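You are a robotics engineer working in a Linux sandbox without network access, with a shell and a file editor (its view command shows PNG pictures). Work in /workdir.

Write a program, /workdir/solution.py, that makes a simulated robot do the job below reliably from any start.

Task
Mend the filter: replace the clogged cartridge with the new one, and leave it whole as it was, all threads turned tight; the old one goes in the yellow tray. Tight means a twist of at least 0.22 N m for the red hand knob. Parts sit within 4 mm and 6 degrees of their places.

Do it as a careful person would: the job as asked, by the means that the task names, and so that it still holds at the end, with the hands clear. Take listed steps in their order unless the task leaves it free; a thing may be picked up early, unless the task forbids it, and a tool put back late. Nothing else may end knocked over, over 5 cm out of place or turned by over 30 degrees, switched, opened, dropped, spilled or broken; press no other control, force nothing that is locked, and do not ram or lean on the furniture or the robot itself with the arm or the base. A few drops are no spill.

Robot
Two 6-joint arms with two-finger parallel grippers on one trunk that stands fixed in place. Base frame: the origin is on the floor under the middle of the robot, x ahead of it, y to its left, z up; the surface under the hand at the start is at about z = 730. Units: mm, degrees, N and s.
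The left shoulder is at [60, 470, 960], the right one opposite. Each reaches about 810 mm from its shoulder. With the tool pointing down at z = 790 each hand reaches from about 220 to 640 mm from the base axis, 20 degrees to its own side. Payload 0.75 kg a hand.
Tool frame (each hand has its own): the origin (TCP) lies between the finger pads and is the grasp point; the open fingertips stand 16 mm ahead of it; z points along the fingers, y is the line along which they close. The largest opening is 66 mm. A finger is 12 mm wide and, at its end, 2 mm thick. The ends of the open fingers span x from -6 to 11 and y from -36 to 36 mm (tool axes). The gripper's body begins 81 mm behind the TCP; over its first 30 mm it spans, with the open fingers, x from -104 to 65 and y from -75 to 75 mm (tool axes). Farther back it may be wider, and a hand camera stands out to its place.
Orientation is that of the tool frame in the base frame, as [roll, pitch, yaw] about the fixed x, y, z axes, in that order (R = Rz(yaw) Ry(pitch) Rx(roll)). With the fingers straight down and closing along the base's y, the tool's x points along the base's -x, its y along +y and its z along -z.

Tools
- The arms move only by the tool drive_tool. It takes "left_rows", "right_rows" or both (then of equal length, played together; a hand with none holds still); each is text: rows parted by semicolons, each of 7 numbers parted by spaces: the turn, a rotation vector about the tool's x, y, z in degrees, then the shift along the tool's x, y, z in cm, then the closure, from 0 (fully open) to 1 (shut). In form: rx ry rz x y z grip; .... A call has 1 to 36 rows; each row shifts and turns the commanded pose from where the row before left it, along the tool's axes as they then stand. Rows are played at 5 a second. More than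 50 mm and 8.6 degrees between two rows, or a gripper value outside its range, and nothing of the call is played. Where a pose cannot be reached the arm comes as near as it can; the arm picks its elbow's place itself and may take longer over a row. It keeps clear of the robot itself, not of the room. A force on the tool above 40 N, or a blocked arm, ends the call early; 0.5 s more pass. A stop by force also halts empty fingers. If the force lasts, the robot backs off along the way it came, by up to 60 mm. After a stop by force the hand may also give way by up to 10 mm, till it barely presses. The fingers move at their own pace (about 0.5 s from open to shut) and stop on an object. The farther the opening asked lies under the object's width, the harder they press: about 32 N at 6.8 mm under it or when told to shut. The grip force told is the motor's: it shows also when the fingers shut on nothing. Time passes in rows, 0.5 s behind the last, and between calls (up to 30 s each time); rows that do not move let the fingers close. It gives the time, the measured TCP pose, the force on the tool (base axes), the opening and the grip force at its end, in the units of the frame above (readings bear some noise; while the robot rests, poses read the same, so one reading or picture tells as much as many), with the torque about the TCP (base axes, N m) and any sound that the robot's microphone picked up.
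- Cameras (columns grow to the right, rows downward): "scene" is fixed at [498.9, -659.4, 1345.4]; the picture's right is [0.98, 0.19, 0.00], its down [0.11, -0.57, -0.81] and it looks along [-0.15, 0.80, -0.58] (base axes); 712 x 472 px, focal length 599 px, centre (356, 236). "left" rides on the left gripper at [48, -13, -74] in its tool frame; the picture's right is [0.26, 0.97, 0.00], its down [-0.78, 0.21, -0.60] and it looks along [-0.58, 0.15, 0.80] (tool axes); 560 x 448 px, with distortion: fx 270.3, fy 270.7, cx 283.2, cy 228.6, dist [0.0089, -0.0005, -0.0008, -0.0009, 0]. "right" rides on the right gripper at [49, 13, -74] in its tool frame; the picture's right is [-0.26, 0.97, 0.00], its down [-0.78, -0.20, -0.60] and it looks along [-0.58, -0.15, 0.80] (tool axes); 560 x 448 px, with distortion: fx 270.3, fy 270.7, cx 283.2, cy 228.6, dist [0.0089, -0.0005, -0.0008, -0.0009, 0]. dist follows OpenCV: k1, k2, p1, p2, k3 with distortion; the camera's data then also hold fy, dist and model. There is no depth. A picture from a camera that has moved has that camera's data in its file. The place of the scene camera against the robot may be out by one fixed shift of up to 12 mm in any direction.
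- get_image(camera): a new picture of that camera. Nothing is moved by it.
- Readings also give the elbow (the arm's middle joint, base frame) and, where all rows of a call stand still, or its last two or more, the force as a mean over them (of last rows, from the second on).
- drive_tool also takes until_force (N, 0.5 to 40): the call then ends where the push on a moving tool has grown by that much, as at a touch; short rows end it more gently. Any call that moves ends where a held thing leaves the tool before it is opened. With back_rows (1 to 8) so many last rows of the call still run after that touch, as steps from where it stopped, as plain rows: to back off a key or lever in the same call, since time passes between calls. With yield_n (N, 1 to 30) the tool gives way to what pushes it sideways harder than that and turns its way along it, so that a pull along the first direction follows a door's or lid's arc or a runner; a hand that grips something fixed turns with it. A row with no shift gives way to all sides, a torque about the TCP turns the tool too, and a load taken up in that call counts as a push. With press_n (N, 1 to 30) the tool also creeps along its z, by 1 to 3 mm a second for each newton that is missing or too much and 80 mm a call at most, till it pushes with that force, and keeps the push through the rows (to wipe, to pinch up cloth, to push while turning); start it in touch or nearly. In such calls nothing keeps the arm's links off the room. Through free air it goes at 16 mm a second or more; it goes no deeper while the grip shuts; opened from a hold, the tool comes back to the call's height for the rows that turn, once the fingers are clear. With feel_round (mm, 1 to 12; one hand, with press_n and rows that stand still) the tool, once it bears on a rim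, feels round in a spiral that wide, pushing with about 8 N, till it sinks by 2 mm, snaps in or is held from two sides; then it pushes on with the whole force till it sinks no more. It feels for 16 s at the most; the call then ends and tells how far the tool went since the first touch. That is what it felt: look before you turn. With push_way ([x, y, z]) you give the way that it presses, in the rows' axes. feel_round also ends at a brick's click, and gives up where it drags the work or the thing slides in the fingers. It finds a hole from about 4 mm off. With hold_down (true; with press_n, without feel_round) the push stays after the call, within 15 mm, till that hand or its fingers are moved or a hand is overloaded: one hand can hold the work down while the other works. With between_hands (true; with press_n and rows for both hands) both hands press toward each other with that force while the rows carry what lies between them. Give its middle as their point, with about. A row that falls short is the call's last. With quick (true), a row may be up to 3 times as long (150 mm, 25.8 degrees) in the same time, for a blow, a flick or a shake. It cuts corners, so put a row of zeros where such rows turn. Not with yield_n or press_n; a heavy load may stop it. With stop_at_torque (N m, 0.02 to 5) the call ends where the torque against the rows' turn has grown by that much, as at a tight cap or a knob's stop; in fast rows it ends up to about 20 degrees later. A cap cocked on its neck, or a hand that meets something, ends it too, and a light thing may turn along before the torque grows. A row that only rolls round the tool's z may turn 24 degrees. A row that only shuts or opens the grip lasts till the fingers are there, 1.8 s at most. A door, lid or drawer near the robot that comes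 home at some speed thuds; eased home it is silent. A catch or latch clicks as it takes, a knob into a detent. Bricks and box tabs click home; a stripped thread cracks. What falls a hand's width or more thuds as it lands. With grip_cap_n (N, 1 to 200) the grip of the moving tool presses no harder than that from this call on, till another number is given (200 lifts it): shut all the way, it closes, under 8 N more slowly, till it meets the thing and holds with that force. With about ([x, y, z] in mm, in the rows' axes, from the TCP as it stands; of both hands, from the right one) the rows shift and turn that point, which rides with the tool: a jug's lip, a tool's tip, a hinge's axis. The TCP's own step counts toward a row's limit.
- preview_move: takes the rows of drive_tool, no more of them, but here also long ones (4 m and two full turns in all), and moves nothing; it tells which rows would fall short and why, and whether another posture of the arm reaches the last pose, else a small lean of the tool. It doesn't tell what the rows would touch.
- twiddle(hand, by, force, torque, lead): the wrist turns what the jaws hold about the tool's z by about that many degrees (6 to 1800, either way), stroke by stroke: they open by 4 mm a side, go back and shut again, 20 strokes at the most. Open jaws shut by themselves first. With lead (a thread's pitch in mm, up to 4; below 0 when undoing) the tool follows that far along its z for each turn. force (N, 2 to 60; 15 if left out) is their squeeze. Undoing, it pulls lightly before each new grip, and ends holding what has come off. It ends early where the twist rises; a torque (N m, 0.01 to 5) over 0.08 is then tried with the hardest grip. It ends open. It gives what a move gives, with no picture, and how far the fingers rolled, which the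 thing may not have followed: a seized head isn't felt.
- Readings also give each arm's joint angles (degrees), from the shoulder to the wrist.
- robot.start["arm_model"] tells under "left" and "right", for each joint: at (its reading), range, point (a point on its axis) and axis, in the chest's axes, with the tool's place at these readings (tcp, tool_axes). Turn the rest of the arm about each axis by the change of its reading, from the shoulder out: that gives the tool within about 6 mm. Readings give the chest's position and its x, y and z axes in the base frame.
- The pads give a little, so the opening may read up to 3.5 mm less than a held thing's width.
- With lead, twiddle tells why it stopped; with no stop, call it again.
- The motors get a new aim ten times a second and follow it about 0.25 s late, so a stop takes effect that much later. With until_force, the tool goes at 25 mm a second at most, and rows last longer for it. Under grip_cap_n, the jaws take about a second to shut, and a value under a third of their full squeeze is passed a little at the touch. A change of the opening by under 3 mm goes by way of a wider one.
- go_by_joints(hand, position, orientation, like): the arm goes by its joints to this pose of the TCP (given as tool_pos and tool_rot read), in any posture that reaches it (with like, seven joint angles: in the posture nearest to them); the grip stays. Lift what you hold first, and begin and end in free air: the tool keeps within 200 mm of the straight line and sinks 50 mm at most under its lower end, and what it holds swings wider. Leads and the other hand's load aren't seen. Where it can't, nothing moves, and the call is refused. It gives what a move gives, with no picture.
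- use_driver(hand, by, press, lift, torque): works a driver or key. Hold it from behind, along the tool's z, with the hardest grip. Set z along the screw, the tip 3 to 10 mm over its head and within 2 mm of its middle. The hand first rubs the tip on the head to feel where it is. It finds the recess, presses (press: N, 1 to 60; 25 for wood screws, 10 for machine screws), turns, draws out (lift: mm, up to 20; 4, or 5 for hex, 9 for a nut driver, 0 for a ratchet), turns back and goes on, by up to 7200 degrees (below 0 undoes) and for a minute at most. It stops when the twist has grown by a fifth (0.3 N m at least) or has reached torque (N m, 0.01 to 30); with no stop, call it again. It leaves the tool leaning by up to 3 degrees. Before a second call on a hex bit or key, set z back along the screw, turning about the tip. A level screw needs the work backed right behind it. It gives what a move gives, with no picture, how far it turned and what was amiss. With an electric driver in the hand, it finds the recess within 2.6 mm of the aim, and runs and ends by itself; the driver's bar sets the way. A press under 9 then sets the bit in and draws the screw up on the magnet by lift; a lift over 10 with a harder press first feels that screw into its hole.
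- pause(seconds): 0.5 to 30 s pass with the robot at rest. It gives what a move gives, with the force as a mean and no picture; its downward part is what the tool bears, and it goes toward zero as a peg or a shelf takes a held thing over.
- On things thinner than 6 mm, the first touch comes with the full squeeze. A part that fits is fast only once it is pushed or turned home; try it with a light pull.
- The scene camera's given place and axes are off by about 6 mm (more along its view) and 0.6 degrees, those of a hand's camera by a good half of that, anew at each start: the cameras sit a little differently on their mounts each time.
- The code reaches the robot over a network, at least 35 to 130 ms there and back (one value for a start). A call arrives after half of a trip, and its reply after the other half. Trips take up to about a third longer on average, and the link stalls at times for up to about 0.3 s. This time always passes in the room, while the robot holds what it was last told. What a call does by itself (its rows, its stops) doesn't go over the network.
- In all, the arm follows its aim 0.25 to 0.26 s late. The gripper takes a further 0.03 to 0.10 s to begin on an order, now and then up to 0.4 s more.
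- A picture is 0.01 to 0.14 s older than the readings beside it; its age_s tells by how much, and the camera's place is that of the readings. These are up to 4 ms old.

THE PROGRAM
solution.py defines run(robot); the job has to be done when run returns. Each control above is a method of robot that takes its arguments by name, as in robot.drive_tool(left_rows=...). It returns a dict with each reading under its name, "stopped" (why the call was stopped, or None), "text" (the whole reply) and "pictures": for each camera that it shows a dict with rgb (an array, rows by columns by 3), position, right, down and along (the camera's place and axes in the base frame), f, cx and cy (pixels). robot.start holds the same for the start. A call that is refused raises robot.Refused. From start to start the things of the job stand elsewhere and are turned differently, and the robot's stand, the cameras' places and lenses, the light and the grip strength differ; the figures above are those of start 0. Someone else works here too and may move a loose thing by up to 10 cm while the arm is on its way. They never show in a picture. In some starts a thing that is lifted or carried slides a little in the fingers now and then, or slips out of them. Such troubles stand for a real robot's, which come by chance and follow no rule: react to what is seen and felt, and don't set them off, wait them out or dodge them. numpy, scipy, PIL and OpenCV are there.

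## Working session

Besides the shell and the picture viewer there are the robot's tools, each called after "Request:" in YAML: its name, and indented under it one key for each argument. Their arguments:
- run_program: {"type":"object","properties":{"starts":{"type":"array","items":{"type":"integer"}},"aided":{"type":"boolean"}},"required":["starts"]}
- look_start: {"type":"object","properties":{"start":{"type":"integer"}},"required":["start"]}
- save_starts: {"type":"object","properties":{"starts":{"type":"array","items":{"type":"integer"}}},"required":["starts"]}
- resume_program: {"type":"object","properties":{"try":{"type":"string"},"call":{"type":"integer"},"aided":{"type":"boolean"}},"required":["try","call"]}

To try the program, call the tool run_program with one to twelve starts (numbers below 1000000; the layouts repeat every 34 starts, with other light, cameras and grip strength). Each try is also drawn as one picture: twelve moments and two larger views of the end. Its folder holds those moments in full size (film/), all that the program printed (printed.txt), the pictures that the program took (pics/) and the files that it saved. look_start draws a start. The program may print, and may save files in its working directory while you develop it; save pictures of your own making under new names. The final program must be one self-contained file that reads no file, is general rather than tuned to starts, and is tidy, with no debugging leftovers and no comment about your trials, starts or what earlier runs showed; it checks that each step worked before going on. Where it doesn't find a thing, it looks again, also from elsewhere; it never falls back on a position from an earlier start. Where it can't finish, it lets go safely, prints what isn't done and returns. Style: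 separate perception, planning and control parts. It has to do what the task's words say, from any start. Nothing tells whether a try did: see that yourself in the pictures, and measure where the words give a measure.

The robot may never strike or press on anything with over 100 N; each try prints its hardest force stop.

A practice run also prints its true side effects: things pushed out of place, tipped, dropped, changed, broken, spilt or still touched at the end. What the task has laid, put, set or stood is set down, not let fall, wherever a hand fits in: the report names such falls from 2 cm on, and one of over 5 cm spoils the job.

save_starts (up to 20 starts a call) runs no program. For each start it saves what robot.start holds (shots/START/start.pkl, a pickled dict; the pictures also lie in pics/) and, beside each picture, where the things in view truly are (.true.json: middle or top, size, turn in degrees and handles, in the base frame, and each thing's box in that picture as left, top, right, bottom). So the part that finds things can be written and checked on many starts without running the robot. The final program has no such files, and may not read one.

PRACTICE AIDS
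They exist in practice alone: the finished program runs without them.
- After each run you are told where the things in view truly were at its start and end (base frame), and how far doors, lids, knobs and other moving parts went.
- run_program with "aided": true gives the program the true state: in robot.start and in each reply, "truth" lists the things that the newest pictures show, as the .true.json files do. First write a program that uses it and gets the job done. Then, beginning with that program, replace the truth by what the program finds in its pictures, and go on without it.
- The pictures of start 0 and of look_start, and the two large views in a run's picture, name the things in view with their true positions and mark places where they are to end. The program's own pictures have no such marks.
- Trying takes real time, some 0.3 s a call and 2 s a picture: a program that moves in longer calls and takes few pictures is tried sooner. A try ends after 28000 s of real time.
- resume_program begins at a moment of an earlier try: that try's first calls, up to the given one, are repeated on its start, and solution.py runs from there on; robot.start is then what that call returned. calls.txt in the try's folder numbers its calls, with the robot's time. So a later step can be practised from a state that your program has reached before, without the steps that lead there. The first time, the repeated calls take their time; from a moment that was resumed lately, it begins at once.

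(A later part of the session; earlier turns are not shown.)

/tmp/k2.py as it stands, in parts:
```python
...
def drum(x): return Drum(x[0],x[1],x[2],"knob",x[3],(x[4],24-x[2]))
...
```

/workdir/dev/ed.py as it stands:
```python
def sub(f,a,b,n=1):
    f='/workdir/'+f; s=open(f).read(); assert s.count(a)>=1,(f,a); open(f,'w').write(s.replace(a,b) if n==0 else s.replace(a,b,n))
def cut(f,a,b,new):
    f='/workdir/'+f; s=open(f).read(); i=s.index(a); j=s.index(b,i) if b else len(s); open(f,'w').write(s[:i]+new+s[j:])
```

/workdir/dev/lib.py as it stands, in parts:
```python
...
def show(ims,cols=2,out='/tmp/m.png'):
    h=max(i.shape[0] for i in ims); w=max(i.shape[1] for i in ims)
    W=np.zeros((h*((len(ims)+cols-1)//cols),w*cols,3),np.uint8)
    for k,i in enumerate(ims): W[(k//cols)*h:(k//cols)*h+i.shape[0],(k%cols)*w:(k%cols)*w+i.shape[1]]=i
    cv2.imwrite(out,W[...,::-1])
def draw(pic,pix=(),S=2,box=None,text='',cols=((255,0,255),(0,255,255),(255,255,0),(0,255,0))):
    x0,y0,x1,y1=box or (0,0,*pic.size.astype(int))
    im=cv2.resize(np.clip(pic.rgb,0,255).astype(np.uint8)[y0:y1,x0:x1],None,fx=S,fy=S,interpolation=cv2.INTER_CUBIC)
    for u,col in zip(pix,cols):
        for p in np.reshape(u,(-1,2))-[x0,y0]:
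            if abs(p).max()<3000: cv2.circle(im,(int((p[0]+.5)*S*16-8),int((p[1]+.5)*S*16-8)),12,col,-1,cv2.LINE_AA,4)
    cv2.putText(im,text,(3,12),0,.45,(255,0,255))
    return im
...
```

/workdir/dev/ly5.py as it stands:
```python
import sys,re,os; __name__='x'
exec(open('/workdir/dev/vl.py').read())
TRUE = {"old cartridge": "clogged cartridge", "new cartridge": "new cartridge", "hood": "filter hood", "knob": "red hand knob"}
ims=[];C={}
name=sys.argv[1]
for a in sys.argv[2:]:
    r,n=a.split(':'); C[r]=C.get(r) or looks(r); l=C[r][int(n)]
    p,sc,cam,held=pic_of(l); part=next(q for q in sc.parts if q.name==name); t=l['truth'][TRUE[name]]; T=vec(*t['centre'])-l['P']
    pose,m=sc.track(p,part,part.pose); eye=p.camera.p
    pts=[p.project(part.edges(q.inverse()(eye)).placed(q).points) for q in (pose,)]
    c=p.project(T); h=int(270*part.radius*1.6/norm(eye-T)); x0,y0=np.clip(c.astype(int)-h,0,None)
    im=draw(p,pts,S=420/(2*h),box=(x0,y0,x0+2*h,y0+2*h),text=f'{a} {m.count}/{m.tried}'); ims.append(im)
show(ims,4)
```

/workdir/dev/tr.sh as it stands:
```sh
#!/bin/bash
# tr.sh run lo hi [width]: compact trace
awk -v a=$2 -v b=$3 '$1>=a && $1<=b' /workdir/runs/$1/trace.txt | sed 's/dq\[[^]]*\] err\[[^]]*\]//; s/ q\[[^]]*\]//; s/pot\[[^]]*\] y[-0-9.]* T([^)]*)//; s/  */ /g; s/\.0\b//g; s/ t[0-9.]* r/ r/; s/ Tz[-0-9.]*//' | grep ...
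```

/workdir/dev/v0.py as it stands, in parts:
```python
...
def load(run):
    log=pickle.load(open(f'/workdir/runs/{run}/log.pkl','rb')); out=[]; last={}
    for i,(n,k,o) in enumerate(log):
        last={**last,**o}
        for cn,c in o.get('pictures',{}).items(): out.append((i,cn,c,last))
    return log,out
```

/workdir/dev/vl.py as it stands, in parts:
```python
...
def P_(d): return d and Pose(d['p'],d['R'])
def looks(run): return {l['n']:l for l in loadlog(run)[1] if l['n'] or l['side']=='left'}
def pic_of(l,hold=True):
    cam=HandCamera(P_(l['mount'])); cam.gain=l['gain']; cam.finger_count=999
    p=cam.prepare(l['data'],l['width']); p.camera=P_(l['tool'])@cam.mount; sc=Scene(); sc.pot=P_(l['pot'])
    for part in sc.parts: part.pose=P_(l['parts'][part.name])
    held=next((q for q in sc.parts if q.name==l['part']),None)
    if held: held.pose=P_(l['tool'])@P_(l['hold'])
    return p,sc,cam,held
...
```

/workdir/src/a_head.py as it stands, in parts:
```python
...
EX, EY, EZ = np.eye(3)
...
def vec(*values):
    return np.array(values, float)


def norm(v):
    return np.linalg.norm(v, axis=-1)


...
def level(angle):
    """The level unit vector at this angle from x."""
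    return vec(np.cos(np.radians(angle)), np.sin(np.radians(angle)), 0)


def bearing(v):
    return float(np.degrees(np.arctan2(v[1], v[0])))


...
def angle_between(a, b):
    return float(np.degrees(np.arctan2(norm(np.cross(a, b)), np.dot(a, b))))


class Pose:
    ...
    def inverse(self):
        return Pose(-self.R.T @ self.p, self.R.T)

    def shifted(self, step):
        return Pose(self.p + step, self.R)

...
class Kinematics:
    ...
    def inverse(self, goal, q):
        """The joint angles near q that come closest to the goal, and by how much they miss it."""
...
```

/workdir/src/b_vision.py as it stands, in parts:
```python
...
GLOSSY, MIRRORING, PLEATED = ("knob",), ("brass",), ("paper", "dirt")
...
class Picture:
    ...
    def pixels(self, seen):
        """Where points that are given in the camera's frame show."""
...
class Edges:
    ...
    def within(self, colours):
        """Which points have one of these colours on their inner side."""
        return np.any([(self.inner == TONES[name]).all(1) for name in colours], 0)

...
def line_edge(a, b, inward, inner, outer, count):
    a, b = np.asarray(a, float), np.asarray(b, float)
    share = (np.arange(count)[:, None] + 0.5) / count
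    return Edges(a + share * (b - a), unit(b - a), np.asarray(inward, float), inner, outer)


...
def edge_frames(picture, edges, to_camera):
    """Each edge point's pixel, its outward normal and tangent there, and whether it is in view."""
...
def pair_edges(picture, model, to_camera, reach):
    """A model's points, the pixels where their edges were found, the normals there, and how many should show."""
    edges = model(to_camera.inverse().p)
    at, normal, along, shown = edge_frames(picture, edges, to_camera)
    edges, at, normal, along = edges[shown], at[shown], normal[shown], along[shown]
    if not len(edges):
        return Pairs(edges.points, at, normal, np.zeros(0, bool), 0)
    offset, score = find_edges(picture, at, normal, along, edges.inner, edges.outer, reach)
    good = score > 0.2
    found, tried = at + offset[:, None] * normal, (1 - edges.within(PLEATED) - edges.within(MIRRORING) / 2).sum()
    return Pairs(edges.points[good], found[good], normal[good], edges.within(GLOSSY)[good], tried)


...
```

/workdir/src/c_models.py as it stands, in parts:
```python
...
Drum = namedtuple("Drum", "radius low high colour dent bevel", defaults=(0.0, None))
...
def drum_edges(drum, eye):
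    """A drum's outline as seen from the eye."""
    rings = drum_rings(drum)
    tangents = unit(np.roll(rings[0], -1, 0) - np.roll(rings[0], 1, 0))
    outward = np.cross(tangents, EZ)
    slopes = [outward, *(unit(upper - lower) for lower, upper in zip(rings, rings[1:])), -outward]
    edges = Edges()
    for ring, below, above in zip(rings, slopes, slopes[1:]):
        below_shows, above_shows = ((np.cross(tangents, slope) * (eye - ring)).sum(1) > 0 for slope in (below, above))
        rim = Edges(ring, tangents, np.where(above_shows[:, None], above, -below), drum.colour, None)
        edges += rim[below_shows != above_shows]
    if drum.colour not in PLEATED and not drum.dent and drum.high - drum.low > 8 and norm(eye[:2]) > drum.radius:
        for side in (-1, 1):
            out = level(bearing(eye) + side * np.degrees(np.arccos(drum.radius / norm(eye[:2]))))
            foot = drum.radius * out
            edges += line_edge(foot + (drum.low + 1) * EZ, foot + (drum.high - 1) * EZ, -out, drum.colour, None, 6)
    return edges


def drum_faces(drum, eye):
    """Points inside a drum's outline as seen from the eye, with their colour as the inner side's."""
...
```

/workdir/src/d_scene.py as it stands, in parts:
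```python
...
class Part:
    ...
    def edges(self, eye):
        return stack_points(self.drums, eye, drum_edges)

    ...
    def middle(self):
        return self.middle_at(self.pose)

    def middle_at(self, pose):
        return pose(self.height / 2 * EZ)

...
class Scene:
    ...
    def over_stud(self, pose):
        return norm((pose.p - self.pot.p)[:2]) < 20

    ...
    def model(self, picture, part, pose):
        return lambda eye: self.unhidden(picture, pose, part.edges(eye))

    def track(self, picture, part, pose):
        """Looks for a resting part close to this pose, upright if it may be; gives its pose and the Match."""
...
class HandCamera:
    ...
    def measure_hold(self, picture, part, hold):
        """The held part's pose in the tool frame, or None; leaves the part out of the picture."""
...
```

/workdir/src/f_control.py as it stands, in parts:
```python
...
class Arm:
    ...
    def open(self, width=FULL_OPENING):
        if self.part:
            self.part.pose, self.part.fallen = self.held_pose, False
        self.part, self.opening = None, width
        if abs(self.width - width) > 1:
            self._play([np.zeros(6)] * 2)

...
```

View /tmp/m.png

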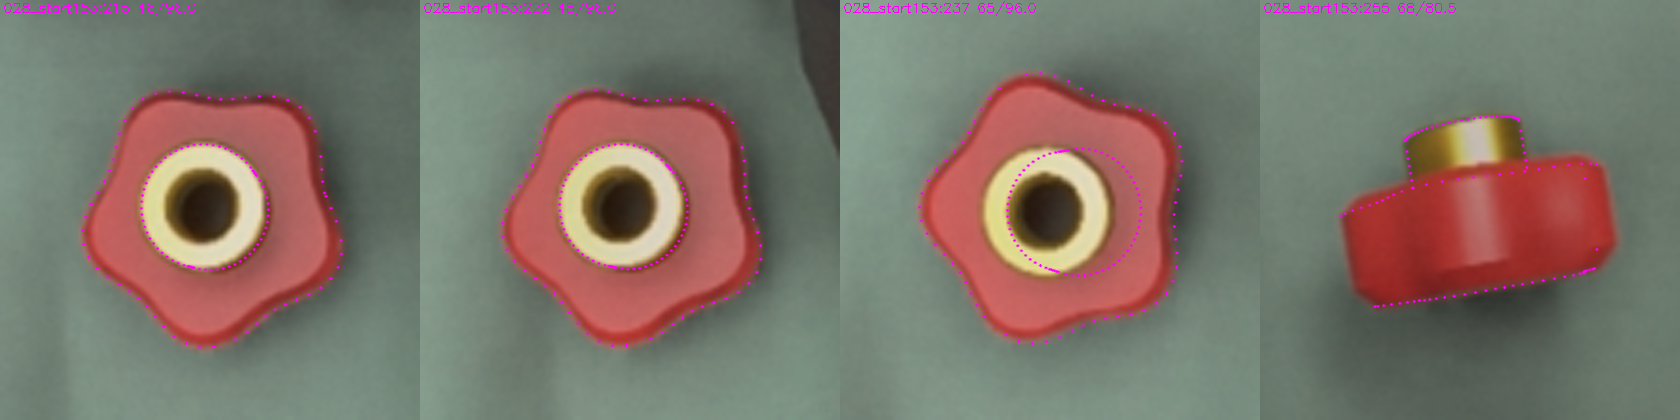

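```bash
cd /workdir && cat > dev/rg.py <<'EOF'
"""regression on logged looks: build cache once (/tmp/rg.pkl), then evaluate track and measure_hold"""
import sys; A=sys.argv[1:]; __name__='x'
exec(open('/workdir/dev/vl.py').read())
import os,collections
TRUE = {"old cartridge": "clogged cartridge", "new cartridge": "new cartridge", "hood": "filter hood", "knob": "red hand knob"}
if not os.path.exists('/tmp/rg.pkl'):
    C=[]; rng=np.random.default_rng(0)
    for run in sorted(os.path.basename(os.path.dirname(f)) for a in ('016','017','020','021','024','027','028') for f in glob.glob(f'/workdir/runs/{a}*/log.pkl')):
        if run=='021_start43': continue
        for n,l in looks(run).items():
            if l['P'] is None or not l['truth']: continue
            p,sc,cam,held=pic_of(l)
            if held:
                t=l['truth'].get(TRUE[held.name])
                if t and l['located'] and norm(held.middle-(vec(*t['centre'])-l['P']))<15 and (held.name!='knob' or rng.random()<.3) and (held.name!='hood' or rng.random()<.3): C.append((run,n,held.name,'held',l))
                continue
            for q in sc.parts:
                t=l['truth'].get(TRUE[q.name])
                if not t or q.pose is None: continue
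                T=vec(*t['centre'])-l['P']
                if norm(q.middle-T)>12 or norm((P_(l['tool']).p-T)[:2])>55: continue
                top=max((x for x in sc.parts if x.pose is not None and norm((x.middle-T)[:2])<10),key=lambda x:x.middle[2],default=None)
                if top is not q: continue
                if t['tilt']<5 and q.name in('knob','hood') and rng.random()>(.12 if q.name=='knob' else .25): continue
                C.append((run,n,q.name,'rest',l))
    pickle.dump(C,open('/tmp/rg.pkl','wb'))
C=pickle.load(open('/tmp/rg.pkl','rb')); S=collections.defaultdict(list); F=collections.defaultdict(list); rng=np.random.default_rng(0)
for run,n,name,kind,l in C:
    if A and name not in A[0]: continue
    p,sc,cam,held=pic_of(l); q=next(q for q in sc.parts if q.name==name); t=l['truth'][TRUE[name]]; T=vec(*t['centre'])-l['P']
    tt=min(t['tilt'],180-t['tilt']) if q.reversible else t['tilt']; cls='up' if tt<15 else 'other'
    def err(pose):
        tl=angle_between(pose.axis,EZ); tl=min(tl,180-tl) if q.reversible else tl
        return [*(q.middle_at(pose)-T),tl-tt]
    if kind=='held':
        last=[]; _f=fit_pose
        def fit_pose(*a,**k):
            r=_f(*a,**k); last.append(r[1]); return r
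        h=cam.measure_hold(p,q,P_(l['hold'])); fit_pose=_f; m=last[-1]
        S[name,kind,cls].append((m.share,m.count,run[9:],n,err(P_(l['tool'])@(h or P_(l['hold'])))))
    else:
        q.fitted=sc.over_stud(q.pose); pose,m=sc.track(p,q,q.pose); S[name,kind,cls].append((m.share,m.count,run[9:],n,err(pose)))
        pose,m=sc.track(p,q,q.pose.shifted(level(rng.uniform(0,360))*rng.uniform(20,50)))
        if norm(pose.p-q.pose.p)>10 and m.count>=22: F[name,kind,cls].append((-m.share,m.count,run[9:],n))
for k,v in sorted(S.items()):
    e=np.array([x[4] for x in v]); print(*k,len(v),'mean',e.mean(0).round(1),'sd',e.std(0).round(1),'max',abs(e).max(0).round(0)); print('    low',*[f"{a:.2f}/{b}@{r}:{n}" for a,b,r,n,_ in sorted(v)[:5]],'| false',*[f"{-a:.2f}/{b}@{r}:{n}" for a,b,r,n in sorted(F[k])[:3]])
EOF
mv src src_new; cp -r dev/src_v9 src; time python3 dev/rg.py > /tmp/rg_old.txt; rm -rf src; mv src_new src; cat /tmp/rg_old.txt
```

```text
hood held up 37 mean [-0.5  0.  -0.3  0.3] sd [0.5 0.7 0.6 0.5] max [1. 2. 2. 1.]
    low 0.88/45@18:144 0.90/45@30:124 0.94/46@26:127 0.94/47@144:191 0.94/47@61:185 | false
hood rest other 15 mean [-1.6 -0.8  5.   1.9] sd [1.8 1.  1.9 5.7] max [ 6.  2.  8. 14.]
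    low 0.00/0@137:212 0.15/11@163:215 0.32/23@137:134 0.32/23@163:229 0.39/28@137:168 | false
hood rest up 53 mean [-0.5  0.1  0.1  0. ] sd [0.5 0.5 0.4 0.1] max [2. 3. 1. 0.]
    low 0.85/61@11:114 0.85/61@134:81 0.89/64@18:73 0.90/65@38:112 0.90/65@38:126 | false
knob held other 2 mean [-0.3  0.  -0.9  0.1] sd [0.  0.4 0.  0.2] max [0. 0. 1. 0.]
    low 1.18/94@152:177 1.19/95@163:92 | false
knob held up 40 mean [-0.7  0.1  0.1 -0.4] sd [0.6 0.6 0.6 1.5] max [2. 1. 2. 7.]
    low 0.76/38@42:88 0.77/37@42:99 0.80/39@123:56 0.81/38@105:69 0.81/39@152:63 | false
knob rest other 39 mean [-0.1  0.3 -0.2 -4.4] sd [0.5 0.8 1.5 5.8] max [ 1.  2.  3. 20.]
    low 0.57/44@153:255 0.58/56@153:215 0.64/61@153:222 0.64/50@153:259 0.67/64@153:224 | false 0.47/34@163:116 0.33/26@153:259
knob rest up 88 mean [-0.8  0.   0.  -0.2] sd [0.5 0.6 0.6 1.4] max [ 2.  2.  3. 11.]
    low 0.70/42@153:80 0.78/47@153:77 0.78/47@61:197 0.80/48@153:103 0.84/48@106:52 | false
new cartridge held other 14 mean [-2.6  1.1  1.9 -0.9] sd [2.6 1.7 6.8 2.2] max [ 8.  4. 14.  5.]
    low 0.60/32@17:124 0.61/30@17:121 0.78/21@38:28 0.79/56@61:130 0.82/55@137:12 | false
new cartridge held up 120 mean [-0.5 -0.2 -0.   0.3] sd [1.  1.2 0.7 1. ] max [6. 5. 2. 4.]
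    low 0.38/9@144:30 0.61/35@42:25 0.62/40@136:121 0.67/40@40:127 0.67/31@35:28 | false
new cartridge rest other 70 mean [-0.  -0.1  1.  -2. ] sd [2.1 1.4 3.6 1.8] max [7. 7. 9. 9.]
    low 0.52/46@61:11 0.56/19@144:26 0.57/36@41:33 0.60/39@42:24 0.60/38@163:10 | false 0.45/29@61:15 0.42/25@146:5 0.38/37@38:35
new cartridge rest up 179 mean [-0.8 -0.1 -0.   0.1] sd [0.7 0.9 0.8 0.2] max [7. 4. 7. 2.]
    low 0.70/51@144:155 0.70/51@61:150 0.71/55@35:132 0.73/64@137:184 0.73/44@35:33 | false 1.00/78@137:184 0.85/23@137:198 0.57/27@30:85
old cartridge held up 55 mean [-0.8  0.1 -0.3  0. ] sd [0.6 0.5 0.5 0.7] max [2. 2. 2. 3.]
    low 0.72/44@26:84 0.75/46@114:89 0.76/53@45:101 0.79/52@23:84 0.83/48@38:145 | false
old cartridge rest other 2 mean [-0.   0.2 -0.7 -0.6] sd [0.3 0.2 0.3 0.5] max [0. 0. 1. 1.]
    low 0.89/74@144:127 0.96/50@144:130 | false
old cartridge rest up 164 mean [-0.7 -0.   0.1  0. ] sd [0.5 0.5 0.6 0.1] max [2. 2. 3. 1.]
    low 0.70/53@45:93 0.71/52@144:143 0.78/58@26:91 0.78/58@35:110 0.78/40@152:83 | false
real	0m41.235s
user	0m36.716s
sys	0m4.134s
```

```bash
cd /workdir && python3 - <<'EOF'
exec(open('/workdir/dev/ed.py').read())
sub('src/d_scene.py','''            if abs(tilt - rest) < 15 and abs''','''            if abs(tilt - rest) < 22 and abs''')
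EOF
python3 dev/rg.py
```

```text
hood held up 37 mean [-0.5  0.  -0.3  0.3] sd [0.5 0.7 0.6 0.5] max [1. 2. 2. 1.]
    low 0.88/45@18:144 0.90/45@30:124 0.94/46@26:127 0.94/47@144:191 0.94/47@61:185 | false
hood rest other 15 mean [-1.6 -0.8  5.   1.9] sd [1.8 1.  1.9 5.7] max [ 6.  2.  8. 14.]
    low 0.00/0@137:212 0.15/11@163:215 0.32/23@137:134 0.32/23@163:229 0.39/28@137:168 | false
hood rest up 53 mean [-0.5  0.1  0.1  0. ] sd [0.5 0.5 0.4 0.1] max [2. 3. 1. 0.]
    low 0.85/61@11:114 0.85/61@134:81 0.89/64@18:73 0.90/65@38:112 0.90/65@38:126 | false
knob held other 2 mean [-0.3  0.  -0.9  0.1] sd [0.  0.4 0.  0.2] max [0. 0. 1. 0.]
    low 1.18/94@152:177 1.19/95@163:92 | false
knob held up 40 mean [-0.7  0.1  0.1 -0.4] sd [0.6 0.6 0.6 1.5] max [2. 1. 2. 7.]
    low 0.76/38@42:88 0.77/37@42:99 0.80/39@123:56 0.81/38@105:69 0.81/39@152:63 | false
knob rest other 39 mean [-0.   0.3 -0.2 -0. ] sd [0.4 0.7 0.7 0. ] max [1. 2. 1. 0.]
    low 0.49/47@153:215 0.53/51@153:237 0.56/54@153:222 0.73/56@152:198 0.73/53@43:105 | false 0.34/25@153:259
knob rest up 88 mean [-0.8  0.   0.  -0.2] sd [0.5 0.6 0.6 1.4] max [ 2.  2.  3. 11.]
    low 0.70/42@153:80 0.78/47@153:77 0.78/47@61:197 0.80/48@153:103 0.84/48@106:52 | false
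new cartridge held other 14 mean [-1.1  0.2  1.5  0.1] sd [1.6 1.2 2.  1.8] max [5. 2. 5. 4.]
    low 0.71/63@61:130 0.74/62@137:12 0.75/64@35:15 0.81/26@38:28 0.83/39@144:15 | false
new cartridge held up 120 mean [-0.7 -0.3 -0.1  0.1] sd [0.8 1.4 0.7 0.9] max [5. 7. 2. 3.]
    low 0.55/44@38:178 0.64/36@42:25 0.64/54@61:154 0.66/52@35:137 0.66/52@35:139 | false
new cartridge rest other 70 mean [-0.5  0.1 -0.3 -0.1] sd [1.4 1.2 1.3 0.5] max [6. 4. 5. 4.]
    low 0.66/29@38:23 0.66/51@41:33 0.68/67@35:7 0.68/51@163:10 0.70/54@44:26 | false 0.52/39@146:5 0.51/46@44:21 0.28/22@61:15
new cartridge rest up 179 mean [-0.7 -0.  -0.1  0.1] sd [0.5 0.7 0.8 0.1] max [2. 4. 7. 2.]
    low 0.63/59@152:112 0.65/62@42:136 0.65/66@35:132 0.66/60@42:121 0.66/64@144:155 | false 1.00/85@137:184 0.90/28@137:198 0.55/26@30:85
old cartridge held up 55 mean [-0.9  0.1 -0.4 -0. ] sd [0.5 0.5 0.5 0.6] max [2. 1. 2. 2.]
    low 0.63/49@26:84 0.66/61@45:97 0.69/55@114:89 0.71/66@45:101 0.72/58@136:112 | false
old cartridge rest other 2 mean [-0.   0.3 -0.8 -0.5] sd [0.3 0.2 0.4 0.5] max [0. 1. 1. 1.]
    low 0.80/86@144:127 0.98/63@144:130 | false
old cartridge rest up 164 mean [-0.8  0.   0.   0. ] sd [0.5 0.5 0.6 0.1] max [2. 2. 3. 1.]
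    low 0.67/66@45:93 0.69/67@144:143 0.72/71@45:91 0.72/72@114:93 0.72/72@144:141 | false 0.58/41@114:98 0.51/33@43:99
```

```bash
cd /workdir && cat > dev/rv.py <<'EOF'
"""view regression cases: matched points green, unmatched magenta"""
import sys; A=sys.argv[1:]; __name__='x'
exec(open('/workdir/dev/vl.py').read())
TRUE = {"old cartridge": "clogged cartridge", "new cartridge": "new cartridge", "hood": "filter hood", "knob": "red hand knob"}
C={f'{r[9:]}:{n}':(name,kind,l) for r,n,name,kind,l in pickle.load(open('/tmp/rg.pkl','rb'))}; ims=[]
for a in A:
    name,kind,l=C[a]; p,sc,cam,held=pic_of(l); q=next(q for q in sc.parts if q.name==name); eye=p.camera.p
    if kind=='held':
        cov=p.covered.copy(); h=cam.measure_hold(p,q,P_(l['hold'])); p.covered=cov; pose=P_(l['tool'])@(h or P_(l['hold'])); model=q.edges
    else:
        q.fitted=sc.over_stud(q.pose); pose,m=sc.track(p,q,q.pose); model=sc.model(p,q,pose)
    tc=p.camera.inverse()@pose; pr=pair_edges(p,model,tc,2); e=model(tc.inverse().p); at,_,_,sh=edge_frames(p,e,tc)
    px=p.pixels(tc(pr.points)); good=abs(((px-pr.found)*pr.normals).sum(1))<np.maximum(.8,135/tc(pr.points)[:,2])
    lo,hi=at[sh].min(0),at[sh].max(0); c=(lo+hi)/2; h=int((hi-lo).max()/2+15); x0,y0=np.clip(c.astype(int)-h,0,None)
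    ims.append(draw(p,[at[sh],[],[],px[good]],S=480/(2*h),box=(x0,y0,x0+2*h,y0+2*h),text=f'{a} {good.sum()}/{pr.tried}'))
show(ims,3)
EOF
python3 dev/rv.py 152:112 42:136 38:178 42:25 26:84 45:93
```

```text
(no output)
```

View /tmp/m.png

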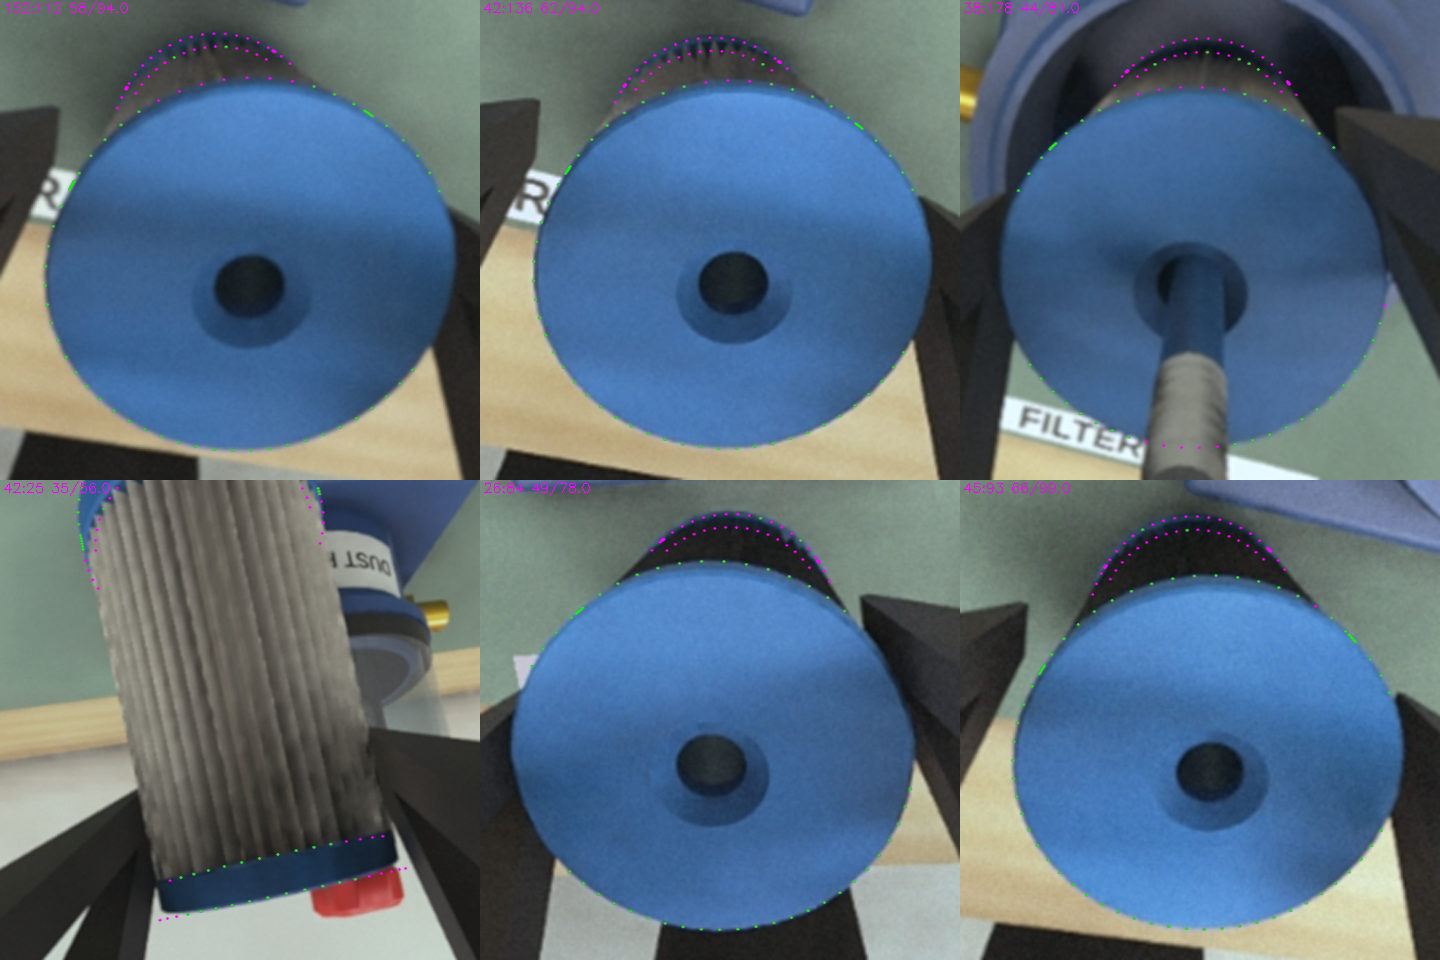

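```bash
cd /workdir && python3 - <<'EOF'
exec(open('/workdir/dev/ed.py').read())
cut('src/c_models.py','    if drum.colour not in PLEATED and not drum.dent and','    return edges\n\n\ndef drum_faces','''    if drum.colour not in PLEATED and not drum.dent and norm(eye[:2]) > drum.radius:
        low, high = (drum.low + 1) * EZ, (drum.high - 1) * EZ
        for side in (-1, 1):
            out = level(bearing(eye) + side * np.degrees(np.arccos(drum.radius / norm(eye[:2]))))
            count = 6 if drum.high - drum.low > 8 else 3
            edges += line_edge(drum.radius * out + low, drum.radius * out + high, -out, drum.colour, None, count)
''')
EOF
for r in 24.5 25.2; do sed -i -E "s/Drum\(2[45]\.[0-9], 6, 79/Drum($r, 6, 79/" src/d_scene.py; echo "== $r"; python3 dev/rg.py "new cartridge,old cartridge"; done
```

```text
== 24.5
new cartridge held other 14 mean [-1.2  0.3  1.5  0. ] sd [1.6 1.1 2.  1.9] max [5. 2. 5. 4.]
    low 0.75/60@61:130 0.76/57@137:12 0.80/61@35:15 0.90/37@144:15 0.93/26@38:28 | false
new cartridge held up 120 mean [-0.7 -0.3 -0.1  0.1] sd [0.9 1.4 0.7 0.8] max [7. 7. 2. 3.]
    low 0.58/41@38:178 0.65/32@42:25 0.68/40@137:26 0.68/50@136:147 0.69/51@61:154 | false
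new cartridge rest other 70 mean [-0.4  0.1 -0.3 -0.1] sd [1.4 1.1 1.2 0.5] max [6. 4. 4. 4.]
    low 0.56/37@163:10 0.58/39@44:26 0.61/41@41:33 0.69/34@106:21 0.70/61@35:7 | false 0.41/22@42:24 0.38/24@106:19 0.32/32@106:34
new cartridge rest up 179 mean [-0.7 -0.  -0.1  0.1] sd [0.5 0.7 0.8 0.1] max [2. 4. 7. 2.]
    low 0.63/52@152:112 0.66/59@35:132 0.67/56@42:136 0.68/61@152:110 0.68/54@42:121 | false 0.56/57@5:98 0.56/33@152:96 0.50/33@163:21
old cartridge held up 55 mean [-0.8  0.1 -0.4 -0. ] sd [0.5 0.5 0.5 0.6] max [2. 1. 2. 2.]
    low 0.68/55@45:97 0.70/48@26:84 0.73/52@114:89 0.74/60@45:101 0.76/50@38:145 | false
old cartridge rest other 2 mean [-0.   0.3 -0.8 -0.5] sd [0.3 0.2 0.4 0.5] max [0. 1. 1. 1.]
    low 0.84/80@144:127 0.98/57@144:130 | false
old cartridge rest up 164 mean [-0.8  0.   0.1  0. ] sd [0.5 0.5 0.6 0.1] max [2. 1. 3. 1.]
    low 0.68/59@45:93 0.72/61@144:143 0.74/65@111:89 0.75/66@114:93 0.75/66@144:141 | false 0.55/39@15:83
== 25.2
new cartridge held other 14 mean [-1.5  0.4  1.9 -0.2] sd [2.  1.4 2.9 1.8] max [6. 3. 8. 4.]
    low 0.90/64@137:12 0.90/66@35:15 0.93/27@17:121 0.94/29@17:124 0.95/76@61:130 | false
new cartridge held up 120 mean [-0.8 -0.2 -0.2  0.1] sd [0.8 1.2 0.6 0.7] max [5. 5. 2. 3.]
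    low 0.60/44@38:178 0.69/36@42:25 0.70/49@144:159 0.70/49@35:137 0.70/50@144:161 | false
new cartridge rest other 70 mean [-0.4  0.1 -0.4 -0.1] sd [1.4 1.1 1.1 0.5] max [6. 4. 4. 4.]
    low 0.60/39@163:10 0.61/41@41:33 0.64/42@44:26 0.71/34@106:21 0.72/46@61:17 | false 0.47/35@106:34 0.26/25@44:24
new cartridge rest up 179 mean [-0.7 -0.  -0.1  0.1] sd [0.5 0.7 0.8 0.1] max [2. 4. 6. 1.]
    low 0.67/57@144:155 0.69/59@61:150 0.71/58@152:112 0.71/63@35:132 0.72/59@42:136 | false 0.60/59@5:98 0.58/31@152:96 0.55/50@136:115
old cartridge held up 55 mean [-0.8  0.1 -0.4 -0. ] sd [0.5 0.5 0.5 0.5] max [2. 1. 2. 1.]
    low 0.69/48@26:84 0.73/51@114:89 0.77/63@45:99 0.77/63@45:101 0.77/54@136:112 | false
old cartridge rest other 2 mean [-0.   0.2 -0.8 -0.5] sd [0.3 0.2 0.4 0.5] max [0. 0. 1. 1.]
    low 0.83/79@144:127 0.98/57@144:130 | false
old cartridge rest up 164 mean [-0.8  0.   0.1  0. ] sd [0.5 0.5 0.6 0.1] max [2. 1. 3. 1.]
    low 0.67/58@45:93 0.71/60@144:143 0.74/65@111:89 0.75/66@114:93 0.75/67@144:141 | false 0.55/39@15:83
```

```bash
cd /workdir && python3 dev/rv.py 163:10 41:33 44:26 106:21 144:155 61:150
```

```text
(no output)
```

View /tmp/m.png

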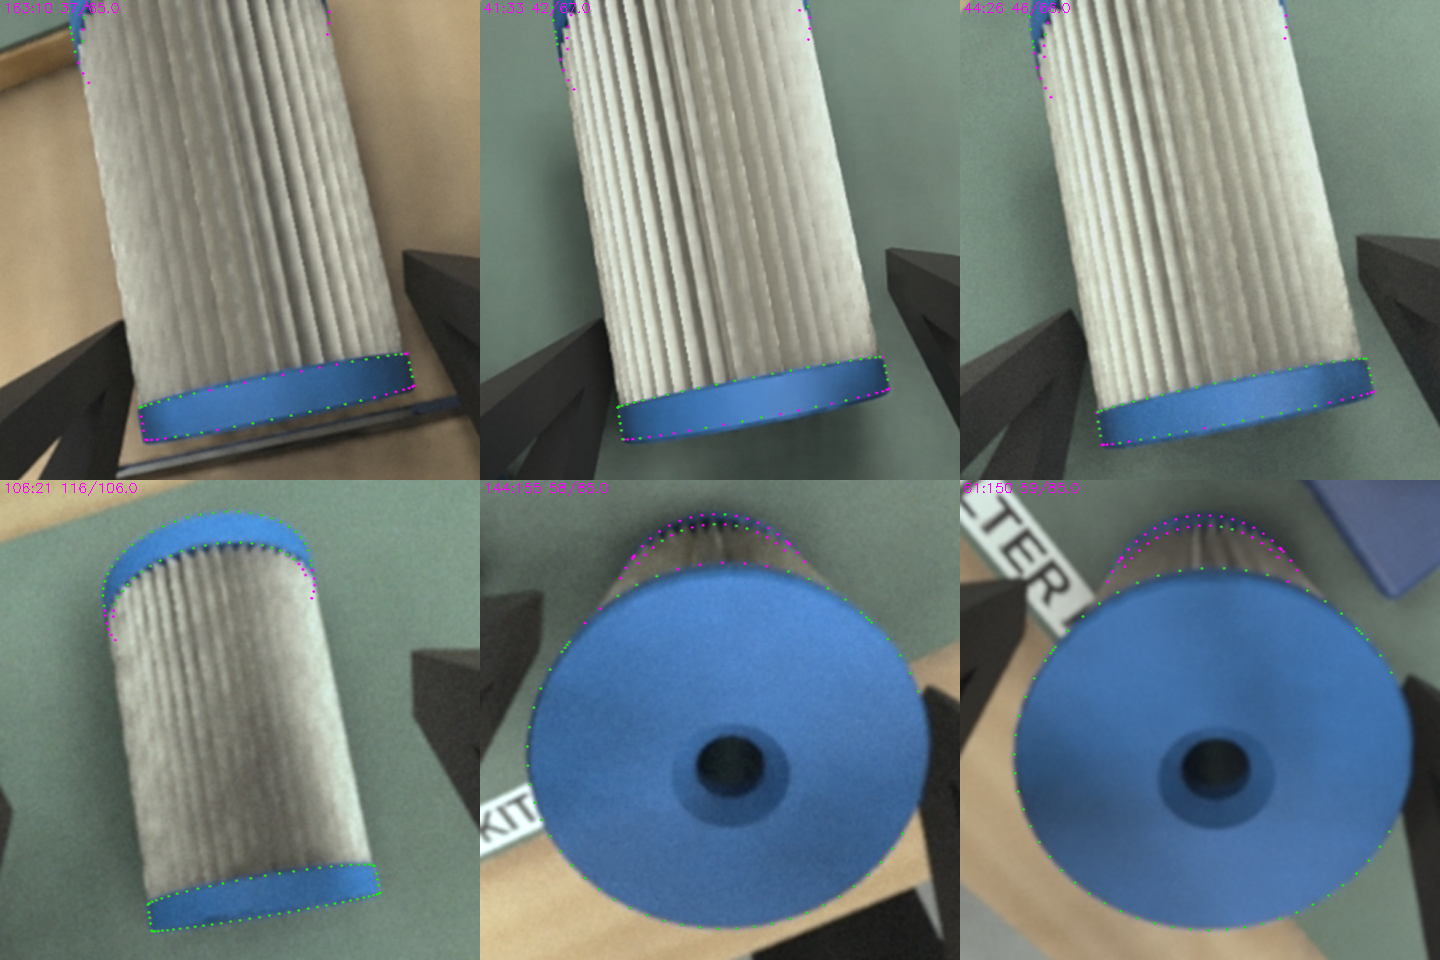

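```bash
cd /workdir && python3 - <<'EOF'
exec(open('/workdir/dev/ed.py').read())
sub('src/d_scene.py','''Drum(27, 0, 6, "cap"), Drum(25.2, 6, 79, colour), Drum(27, 79, 85, "cap")''','''Drum(27, 0, 6.4, "cap"), Drum(25, 6.4, 78.6, colour), Drum(27, 78.6, 85, "cap")''')
EOF
python3 dev/rg.py "new cartridge,old cartridge"
python3 - <<'EOF'
exec(open('/workdir/dev/ed.py').read())
sub('src/b_vision.py','''    found, tried = at + offset[:, None] * normal, (1 - edges.within(PLEATED) - edges.within(MIRRORING) / 2).sum()
''','''    found, tried = at + offset[:, None] * normal, (~edges.within(PLEATED) & (good | ~edges.within(MIRRORING))).sum()
''')
EOF
python3 dev/rg.py "knob"
```

```text
new cartridge held other 14 mean [-1.1  0.1  1.5  0.2] sd [1.6 1.3 1.8 1.6] max [5. 3. 5. 4.]
    low 0.81/59@137:12 0.82/64@61:130 0.86/64@35:15 0.90/26@38:28 0.95/38@144:15 | false
new cartridge held up 120 mean [-0.8 -0.2 -0.1  0. ] sd [0.7 1.2 0.6 0.7] max [5. 5. 2. 3.]
    low 0.58/41@38:178 0.60/32@42:25 0.69/33@137:26 0.70/49@114:117 0.70/49@144:159 | false
new cartridge rest other 70 mean [-0.5  0.2 -0.3 -0. ] sd [1.4 1.1 1.1 0.1] max [6. 4. 4. 0.]
    low 0.66/43@163:10 0.70/26@38:23 0.70/38@106:23 0.73/62@35:7 0.76/38@106:21 | false 0.44/27@106:19 0.33/32@106:34 0.26/25@44:24
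new cartridge rest up 179 mean [-0.7 -0.  -0.1  0.1] sd [0.5 0.7 0.8 0.1] max [2. 4. 6. 1.]
    low 0.65/53@152:112 0.65/55@144:155 0.68/58@61:150 0.69/57@42:136 0.70/62@35:132 | false 0.58/59@5:98 0.57/35@152:96 0.36/24@163:21
old cartridge held up 55 mean [-0.8  0.1 -0.4  0. ] sd [0.5 0.5 0.5 0.5] max [2. 1. 2. 2.]
    low 0.69/48@26:84 0.72/51@114:89 0.77/62@45:99 0.77/62@45:101 0.77/55@136:112 | false
old cartridge rest other 2 mean [ 0.   0.2 -0.8 -0.5] sd [0.3 0.1 0.4 0.5] max [0. 0. 1. 1.]
    low 0.80/76@144:127 0.98/57@144:130 | false
old cartridge rest up 164 mean [-0.8  0.   0.   0. ] sd [0.5 0.5 0.6 0.1] max [2. 1. 3. 1.]
    low 0.67/58@45:93 0.71/60@144:143 0.74/65@111:89 0.75/66@114:93 0.75/66@144:141 | false
knob held other 2 mean [-0.3  0.  -0.9  0.1] sd [0.  0.4 0.  0.2] max [0. 0. 1. 0.]
    low 0.86/95@163:92 1.00/94@152:177 | false
knob held up 40 mean [-0.7  0.1  0.1 -0.4] sd [0.6 0.6 0.6 1.5] max [2. 1. 2. 7.]
    low 0.76/38@42:88 0.77/37@42:99 0.80/39@123:56 0.81/38@105:69 0.81/39@152:63 | false
knob rest other 39 mean [-0.   0.3 -0.2 -0.2] sd [0.4 0.7 0.7 0.9] max [1. 2. 1. 5.]
    low 0.68/61@153:255 0.68/59@152:196 0.69/62@153:259 0.70/68@163:114 0.74/70@43:107 | false 0.44/26@152:198 0.35/25@153:255
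knob rest up 88 mean [-0.8  0.   0.  -0.2] sd [0.5 0.6 0.6 1.4] max [ 2.  2.  3. 11.]
    low 0.70/42@153:80 0.78/47@153:77 0.78/47@61:197 0.80/48@153:103 0.84/48@106:52 | false
```

```bash
cd /workdir && dev/tr.sh 028_start137 112 175 170; python3 dev/ly5.py hood 028_start137:134 028_start137:168 028_start163:215 028_start163:229
```

```text
112 r r3 p[ -0. -0.6 870.8] F[-1.5 -2. -0.1] w38.2 tilt[ 4.2 11. ] 
112 == lift_off right
113 r r12 p[ 0.3 -0.9 967.7] F[-0.3 0.2 -4. ] w38.2 held[ 0.6 -1.2 892.2][-0.1 0.4] 
113 == stand_aside right 
113 == put right [ 60. -210. 742.]
113 DROP hood 4 21
114 r r21 p[ 58.8 -209.1 845.6] F[ 3.1 2. -0.1] w28.1 tilt[9. 7.9] 
114 !!! take off the hood: the hood slipped out of the fingers
114 == recover
115 r r1 p[ 58.8 -209.1 845.6] F[ 0.7 0.8 -0.7] w28.1 tilt[9. 7.9] 
116 r r2 p[ 59.1 -208.7 845.6] F[1.7 0.3 0.4] w66 tilt[9.1 8. ] 
117 r r7 p[ 58.3 -207.8 882.5] F[ 0.8 0.6 -1.3] w66 tilt[9.2 8.3] 
118 look r 1 b105/128 pl48/54 
118 find_pot True [ -0.3 -0. 742. ] y0 T(0 0 813 y-90 t0)
118 follow hood False False T(138 -203 773 y111 t141)
118 find hood False [ 59. -208.7 808.7] tilt0 y-30 T(138 -203 773 y111 t141)
118 == search hood 
118 sightings hood [-192. -226. 802.]t28 T(138 -203 773 y111 t141)
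119 r r13 p[-181.3 -238.6 1029.9] F[-0.6 0.4 0.9] w66 tilt[10.5 17.6] 
120 look r 1 b113/119 pl0/0 
120 sightings hood T(138 -203 773 y111 t141)
120 confirm hood False False T(138 -203 773 y111 t141)
121 r r22 p[ -80.7 -188.8 913.2] F[0.2 0.4 0.6] w66 tilt[19.5 -0.5] 
122 look r 1 b80/94 pl29/34 
122 sightings hood [ 145. -205. 769.]t132 [ 134. -207. 773.]t164 [ 134. -203. 772.]t169 T(138 -203 773 y111 t141)
123 r r10 p[ 69.4 -224.8 977.4] F[-2. -0.4 -0.7] w66 tilt[-0.4 0. ] 
124 look r 1 b66/78 pl38/45 
124 sightings hood T(138 -203 773 y111 t141)
124 confirm hood False False T(138 -203 773 y111 t141)
125 r r9 p[ -20.3 -271.7 915.4] F[3. 1.7 0.5] w66 tilt[17. 10.3] 
126 look r 1 b64/81 pl15/35 
126 sightings hood [ 140. -202. 773.]t147 [ 134. -202. 773.]t158 T(138 -203 773 y111 t141)
127 r r9 p[ 64.1 -224.9 985.8] F[-0.5 0.3 0. ] w66 tilt[ 0.1 -0.4] 
128 look r 1 b66/78 pl40/49 
128 sightings hood T(138 -203 773 y111 t141)
128 confirm hood False False T(138 -203 773 y111 t141)
129 r r14 p[-210.5 -272.7 920.5] F[ 0.1 0.1 -0.2] w66 tilt[18. 10.2] 
130 look r 1 b128/154 pl16/28 
130 sightings hood [ 133. -203. 773.]t138 [ 140. -202. 777.]t155 T(138 -203 773 y111 t141)
131 r r12 p[ -7.3 -184. 941.6] F[4.3 2.2 0.8] w66 tilt[19.2 -0.7] 
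132 look r 1 b89/103 pl16/16 
132 sightings hood [ 139. -203. 773.]t147 T(138 -203 773 y111 t141)
132 confirm hood True [ 136.6 -201.8 775.7] tilt148 T(138 -203 773 y111 t141)
132 == take_off hood
132 == pass_on hood right
132 == pick right hood 
133 r r10 p[ 120.2 -201.8 829.4] F[-4.6 -1.2 -0.5] w66 tilt[17.2 1.9] 
134 look r 1 b35/54 pl0/0 
134 follow hood False False T(138 -199 772 y111 t142)
134 find hood False [ 136.6 -201.8 775.7] tilt148 y1 T(138 -199 772 y111 t142)
134 == search hood 
134 sightings hood T(138 -199 772 y111 t142)
135 r r10 p[ 1.8 -257.3 912. ] F[-0.9 -1.3 -1.1] w66 tilt[16.7 9.9] 
136 look r 1 b61/78 pl21/42 
136 sightings hood [ 139. -199. 773.]t147 [ 136. -200. 776.]t149 T(138 -198 772 y111 t142)
137 r r8 p[ 64.6 -221.3 987.1] F[-4.4 -1.8 -1.9] w66 tilt[ 0.2 -0.2] 
138 look r 1 b65/80 pl42/49 
138 sightings hood T(138 -198 772 y111 t142)
138 confirm hood False False T(138 -198 772 y111 t142)
139 r r9 p[ -21.5 -270.9 915.9] F[-0.3 0.9 -1.4] w66 tilt[16.8 10.2] 
140 look r 1 b64/81 pl15/35 
140 sightings hood [ 134. -199. 772.]t157 T(138 -198 772 y111 t142)
141 r r9 p[ 59.4 -219.9 983.6] F[ 1.2 -0.1 -0.1] w66 tilt[ 0.2 -0.3] 
142 look r 1 b67/81 pl44/54 
142 sightings hood T(138 -198 772 y111 t142)
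142 confirm hood False False T(138 -198 772 y111 t142)
143 r r10 p[ -21.4 -113.5 914.1] F[ 0.9 0.3 -0.9] w66 tilt[17.1 9.3] 
144 look r 1 b72/83 pl47/52 
144 sightings hood [ 132. -196. 780.]t147 T(138 -198 772 y111 t142)
145 r r10 p[ -2.4 -249.6 954.2] F[2.4 0.1 1. ] w66 tilt[16.8 10. ] 
146 look r 1 b69/85 pl24/45 
146 sightings hood [ 134. -198. 774.]t157 [ 125. -201. 788.]t152 [ 125. -197. 787.]t112 T(138 -198 772 y111 t142)
146 confirm hood True [ 135.7 -198.9 776.9] tilt148 T(138 -198 772 y111 t142)
146 == pass_on hood right
146 == pick right hood 
147 r r27 p[ 125.1 -195.9 837.1] F[2. 2. 4.1] w66 tilt[27.7 3.9] 
148 look r 0 b26/62 pl0/0 
148 follow hood False False T(139 -195 772 y109 t141)
148 find hood False [ 135.7 -198.9 776.9] tilt148 y1 T(139 -195 772 y109 t141)
148 == search hood 
148 sightings hood [ 30. -157. 796.]t101 T(139 -195 772 y109 t141)
149 r r11 p[ 27.9 -178.8 1016.9] F[-0.3 0.6 -0.6] w66 tilt[19.2 -0.2] 
150 look r 1 b192/221 pl56/60 
150 sightings hood T(139 -199 772 y109 t142)
150 confirm hood False False T(139 -199 772 y109 t142)
151 r r9 p[ 122.4 -214.4 965.6] F[5.9 2.4 2.1] w66 tilt[16.5 -9.9] 
152 look r 1 b127/172 pl64/66 
152 sightings hood [ 102. -208. 770.]t98 [ 102. -208. 771.]t98 T(139 -199 772 y109 t142)
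153 r r22 p[ -32.1 -262.8 942.6] F[-0.5 -0.8 -0.6] w66 tilt[17. 9.9] 
154 look r 1 b73/88 pl29/49 
154 sightings hood [ 134. -199. 772.]t160 [ 133. -193. 773.]t157 T(139 -199 772 y109 t142)
154 confirm hood False False T(139 -199 772 y109 t142)
155 r r10 p[ 80. -254.8 982.8] F[ 1.4 -0.5 1.1] w66 tilt[0.1 0. ] 
156 look r 1 b151/167 pl5/16 
156 sightings hood T(139 -199 772 y109 t142)
156 confirm hood False False T(139 -199 772 y109 t142)
157 r r10 p[ -21.3 -272.4 915.4] F[-0.1 -0.4 -2. ] w66 tilt[16.9 10.1] 
158 look r 1 b69/82 pl14/34 
158 sightings hood [ 133. -199. 773.]t159 [ 137. -199. 770.]t157 T(139 -199 772 y109 t142)
159 r r9 p[ 60.1 -221.2 986.7] F[5.8 2.1 3. ] w66 tilt[ 0.3 -0.2] 
160 look r 1 b67/81 pl43/53 
160 sightings hood T(139 -199 772 y109 t142)
160 confirm hood False False T(139 -199 772 y109 t142)
161 r r10 p[ -21.9 -113.4 914.1] F[3. 2.4 0.3] w66 tilt[17. 9.5] 
162 look r 1 b73/84 pl48/53 
162 sightings hood T(139 -199 772 y109 t142)
163 r r13 p[ -33.9 -359.1 915.4] F[1. 0.3 0.5] w66 tilt[19.7 0.4] 
164 look r 1 b63/69 pl0/0 
164 sightings hood [ 146. -194. 766.]t131 [ 141. -199. 773.]t145 T(139 -199 772 y109 t142)
165 r r11 p[ 4. -175.3 941.2] F[2.3 0.5 1.3] w66 tilt[19.8 -0.5] 
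166 look r 1 b89/104 pl13/13 
166 sightings hood [ 242. -193. 765.]t135 T(139 -199 772 y109 t142)
166 confirm hood True [ 138.3 -198.4 775.4] tilt147 T(139 -199 772 y109 t142)
166 == pass_on hood right
166 == pick right hood 
167 r r10 p[ 123. -198.6 828.8] F[-1.8 -0.5 -1. ] w66 tilt[16.8 2.6] 
168 look r 1 b40/58 pl0/0 
168 follow hood False False T(141 -197 772 y112 t141)
168 find hood False [ 138.3 -198.4 775.4] tilt147 y1 T(141 -197 772 y112 t141)
168 == search hood 
168 sightings hood [ 260. -184. 756.]t142 T(141 -197 772 y112 t141)
169 r r10 p[ 4.8 -251.9 914.7] F[ 0.7 -0.1 -0.4] w66 tilt[17.2 9.7] 
170 look r 1 b64/79 pl19/40 
170 sightings hood [ 139. -197. 775.]t151 T(141 -197 772 y112 t142)
171 r r10 p[ 84.4 -251.5 986.8] F[4.4 0.3 1.5] w66 tilt[-0.2 0.1] 
172 look r 1 b143/162 pl9/20 
172 sightings hood T(141 -197 772 y112 t142)
172 confirm hood False False T(141 -197 772 y112 t142)
173 r r10 p[ -24. -273.6 916.4] F[-0.1 0.1 -0.2] w66 tilt[17.1 10. ] 
174 look r 1 b69/83 pl13/35 
174 sightings hood [ 146. -195. 767.]t130 [ 142. -197. 772.]t142 T(141 -197 772 y112 t142)
175 r r9 p[ 73. -217.4 977.8] F[-0.6 0.2 -0.8] w66 tilt[ 0.1 -0.3] 
```

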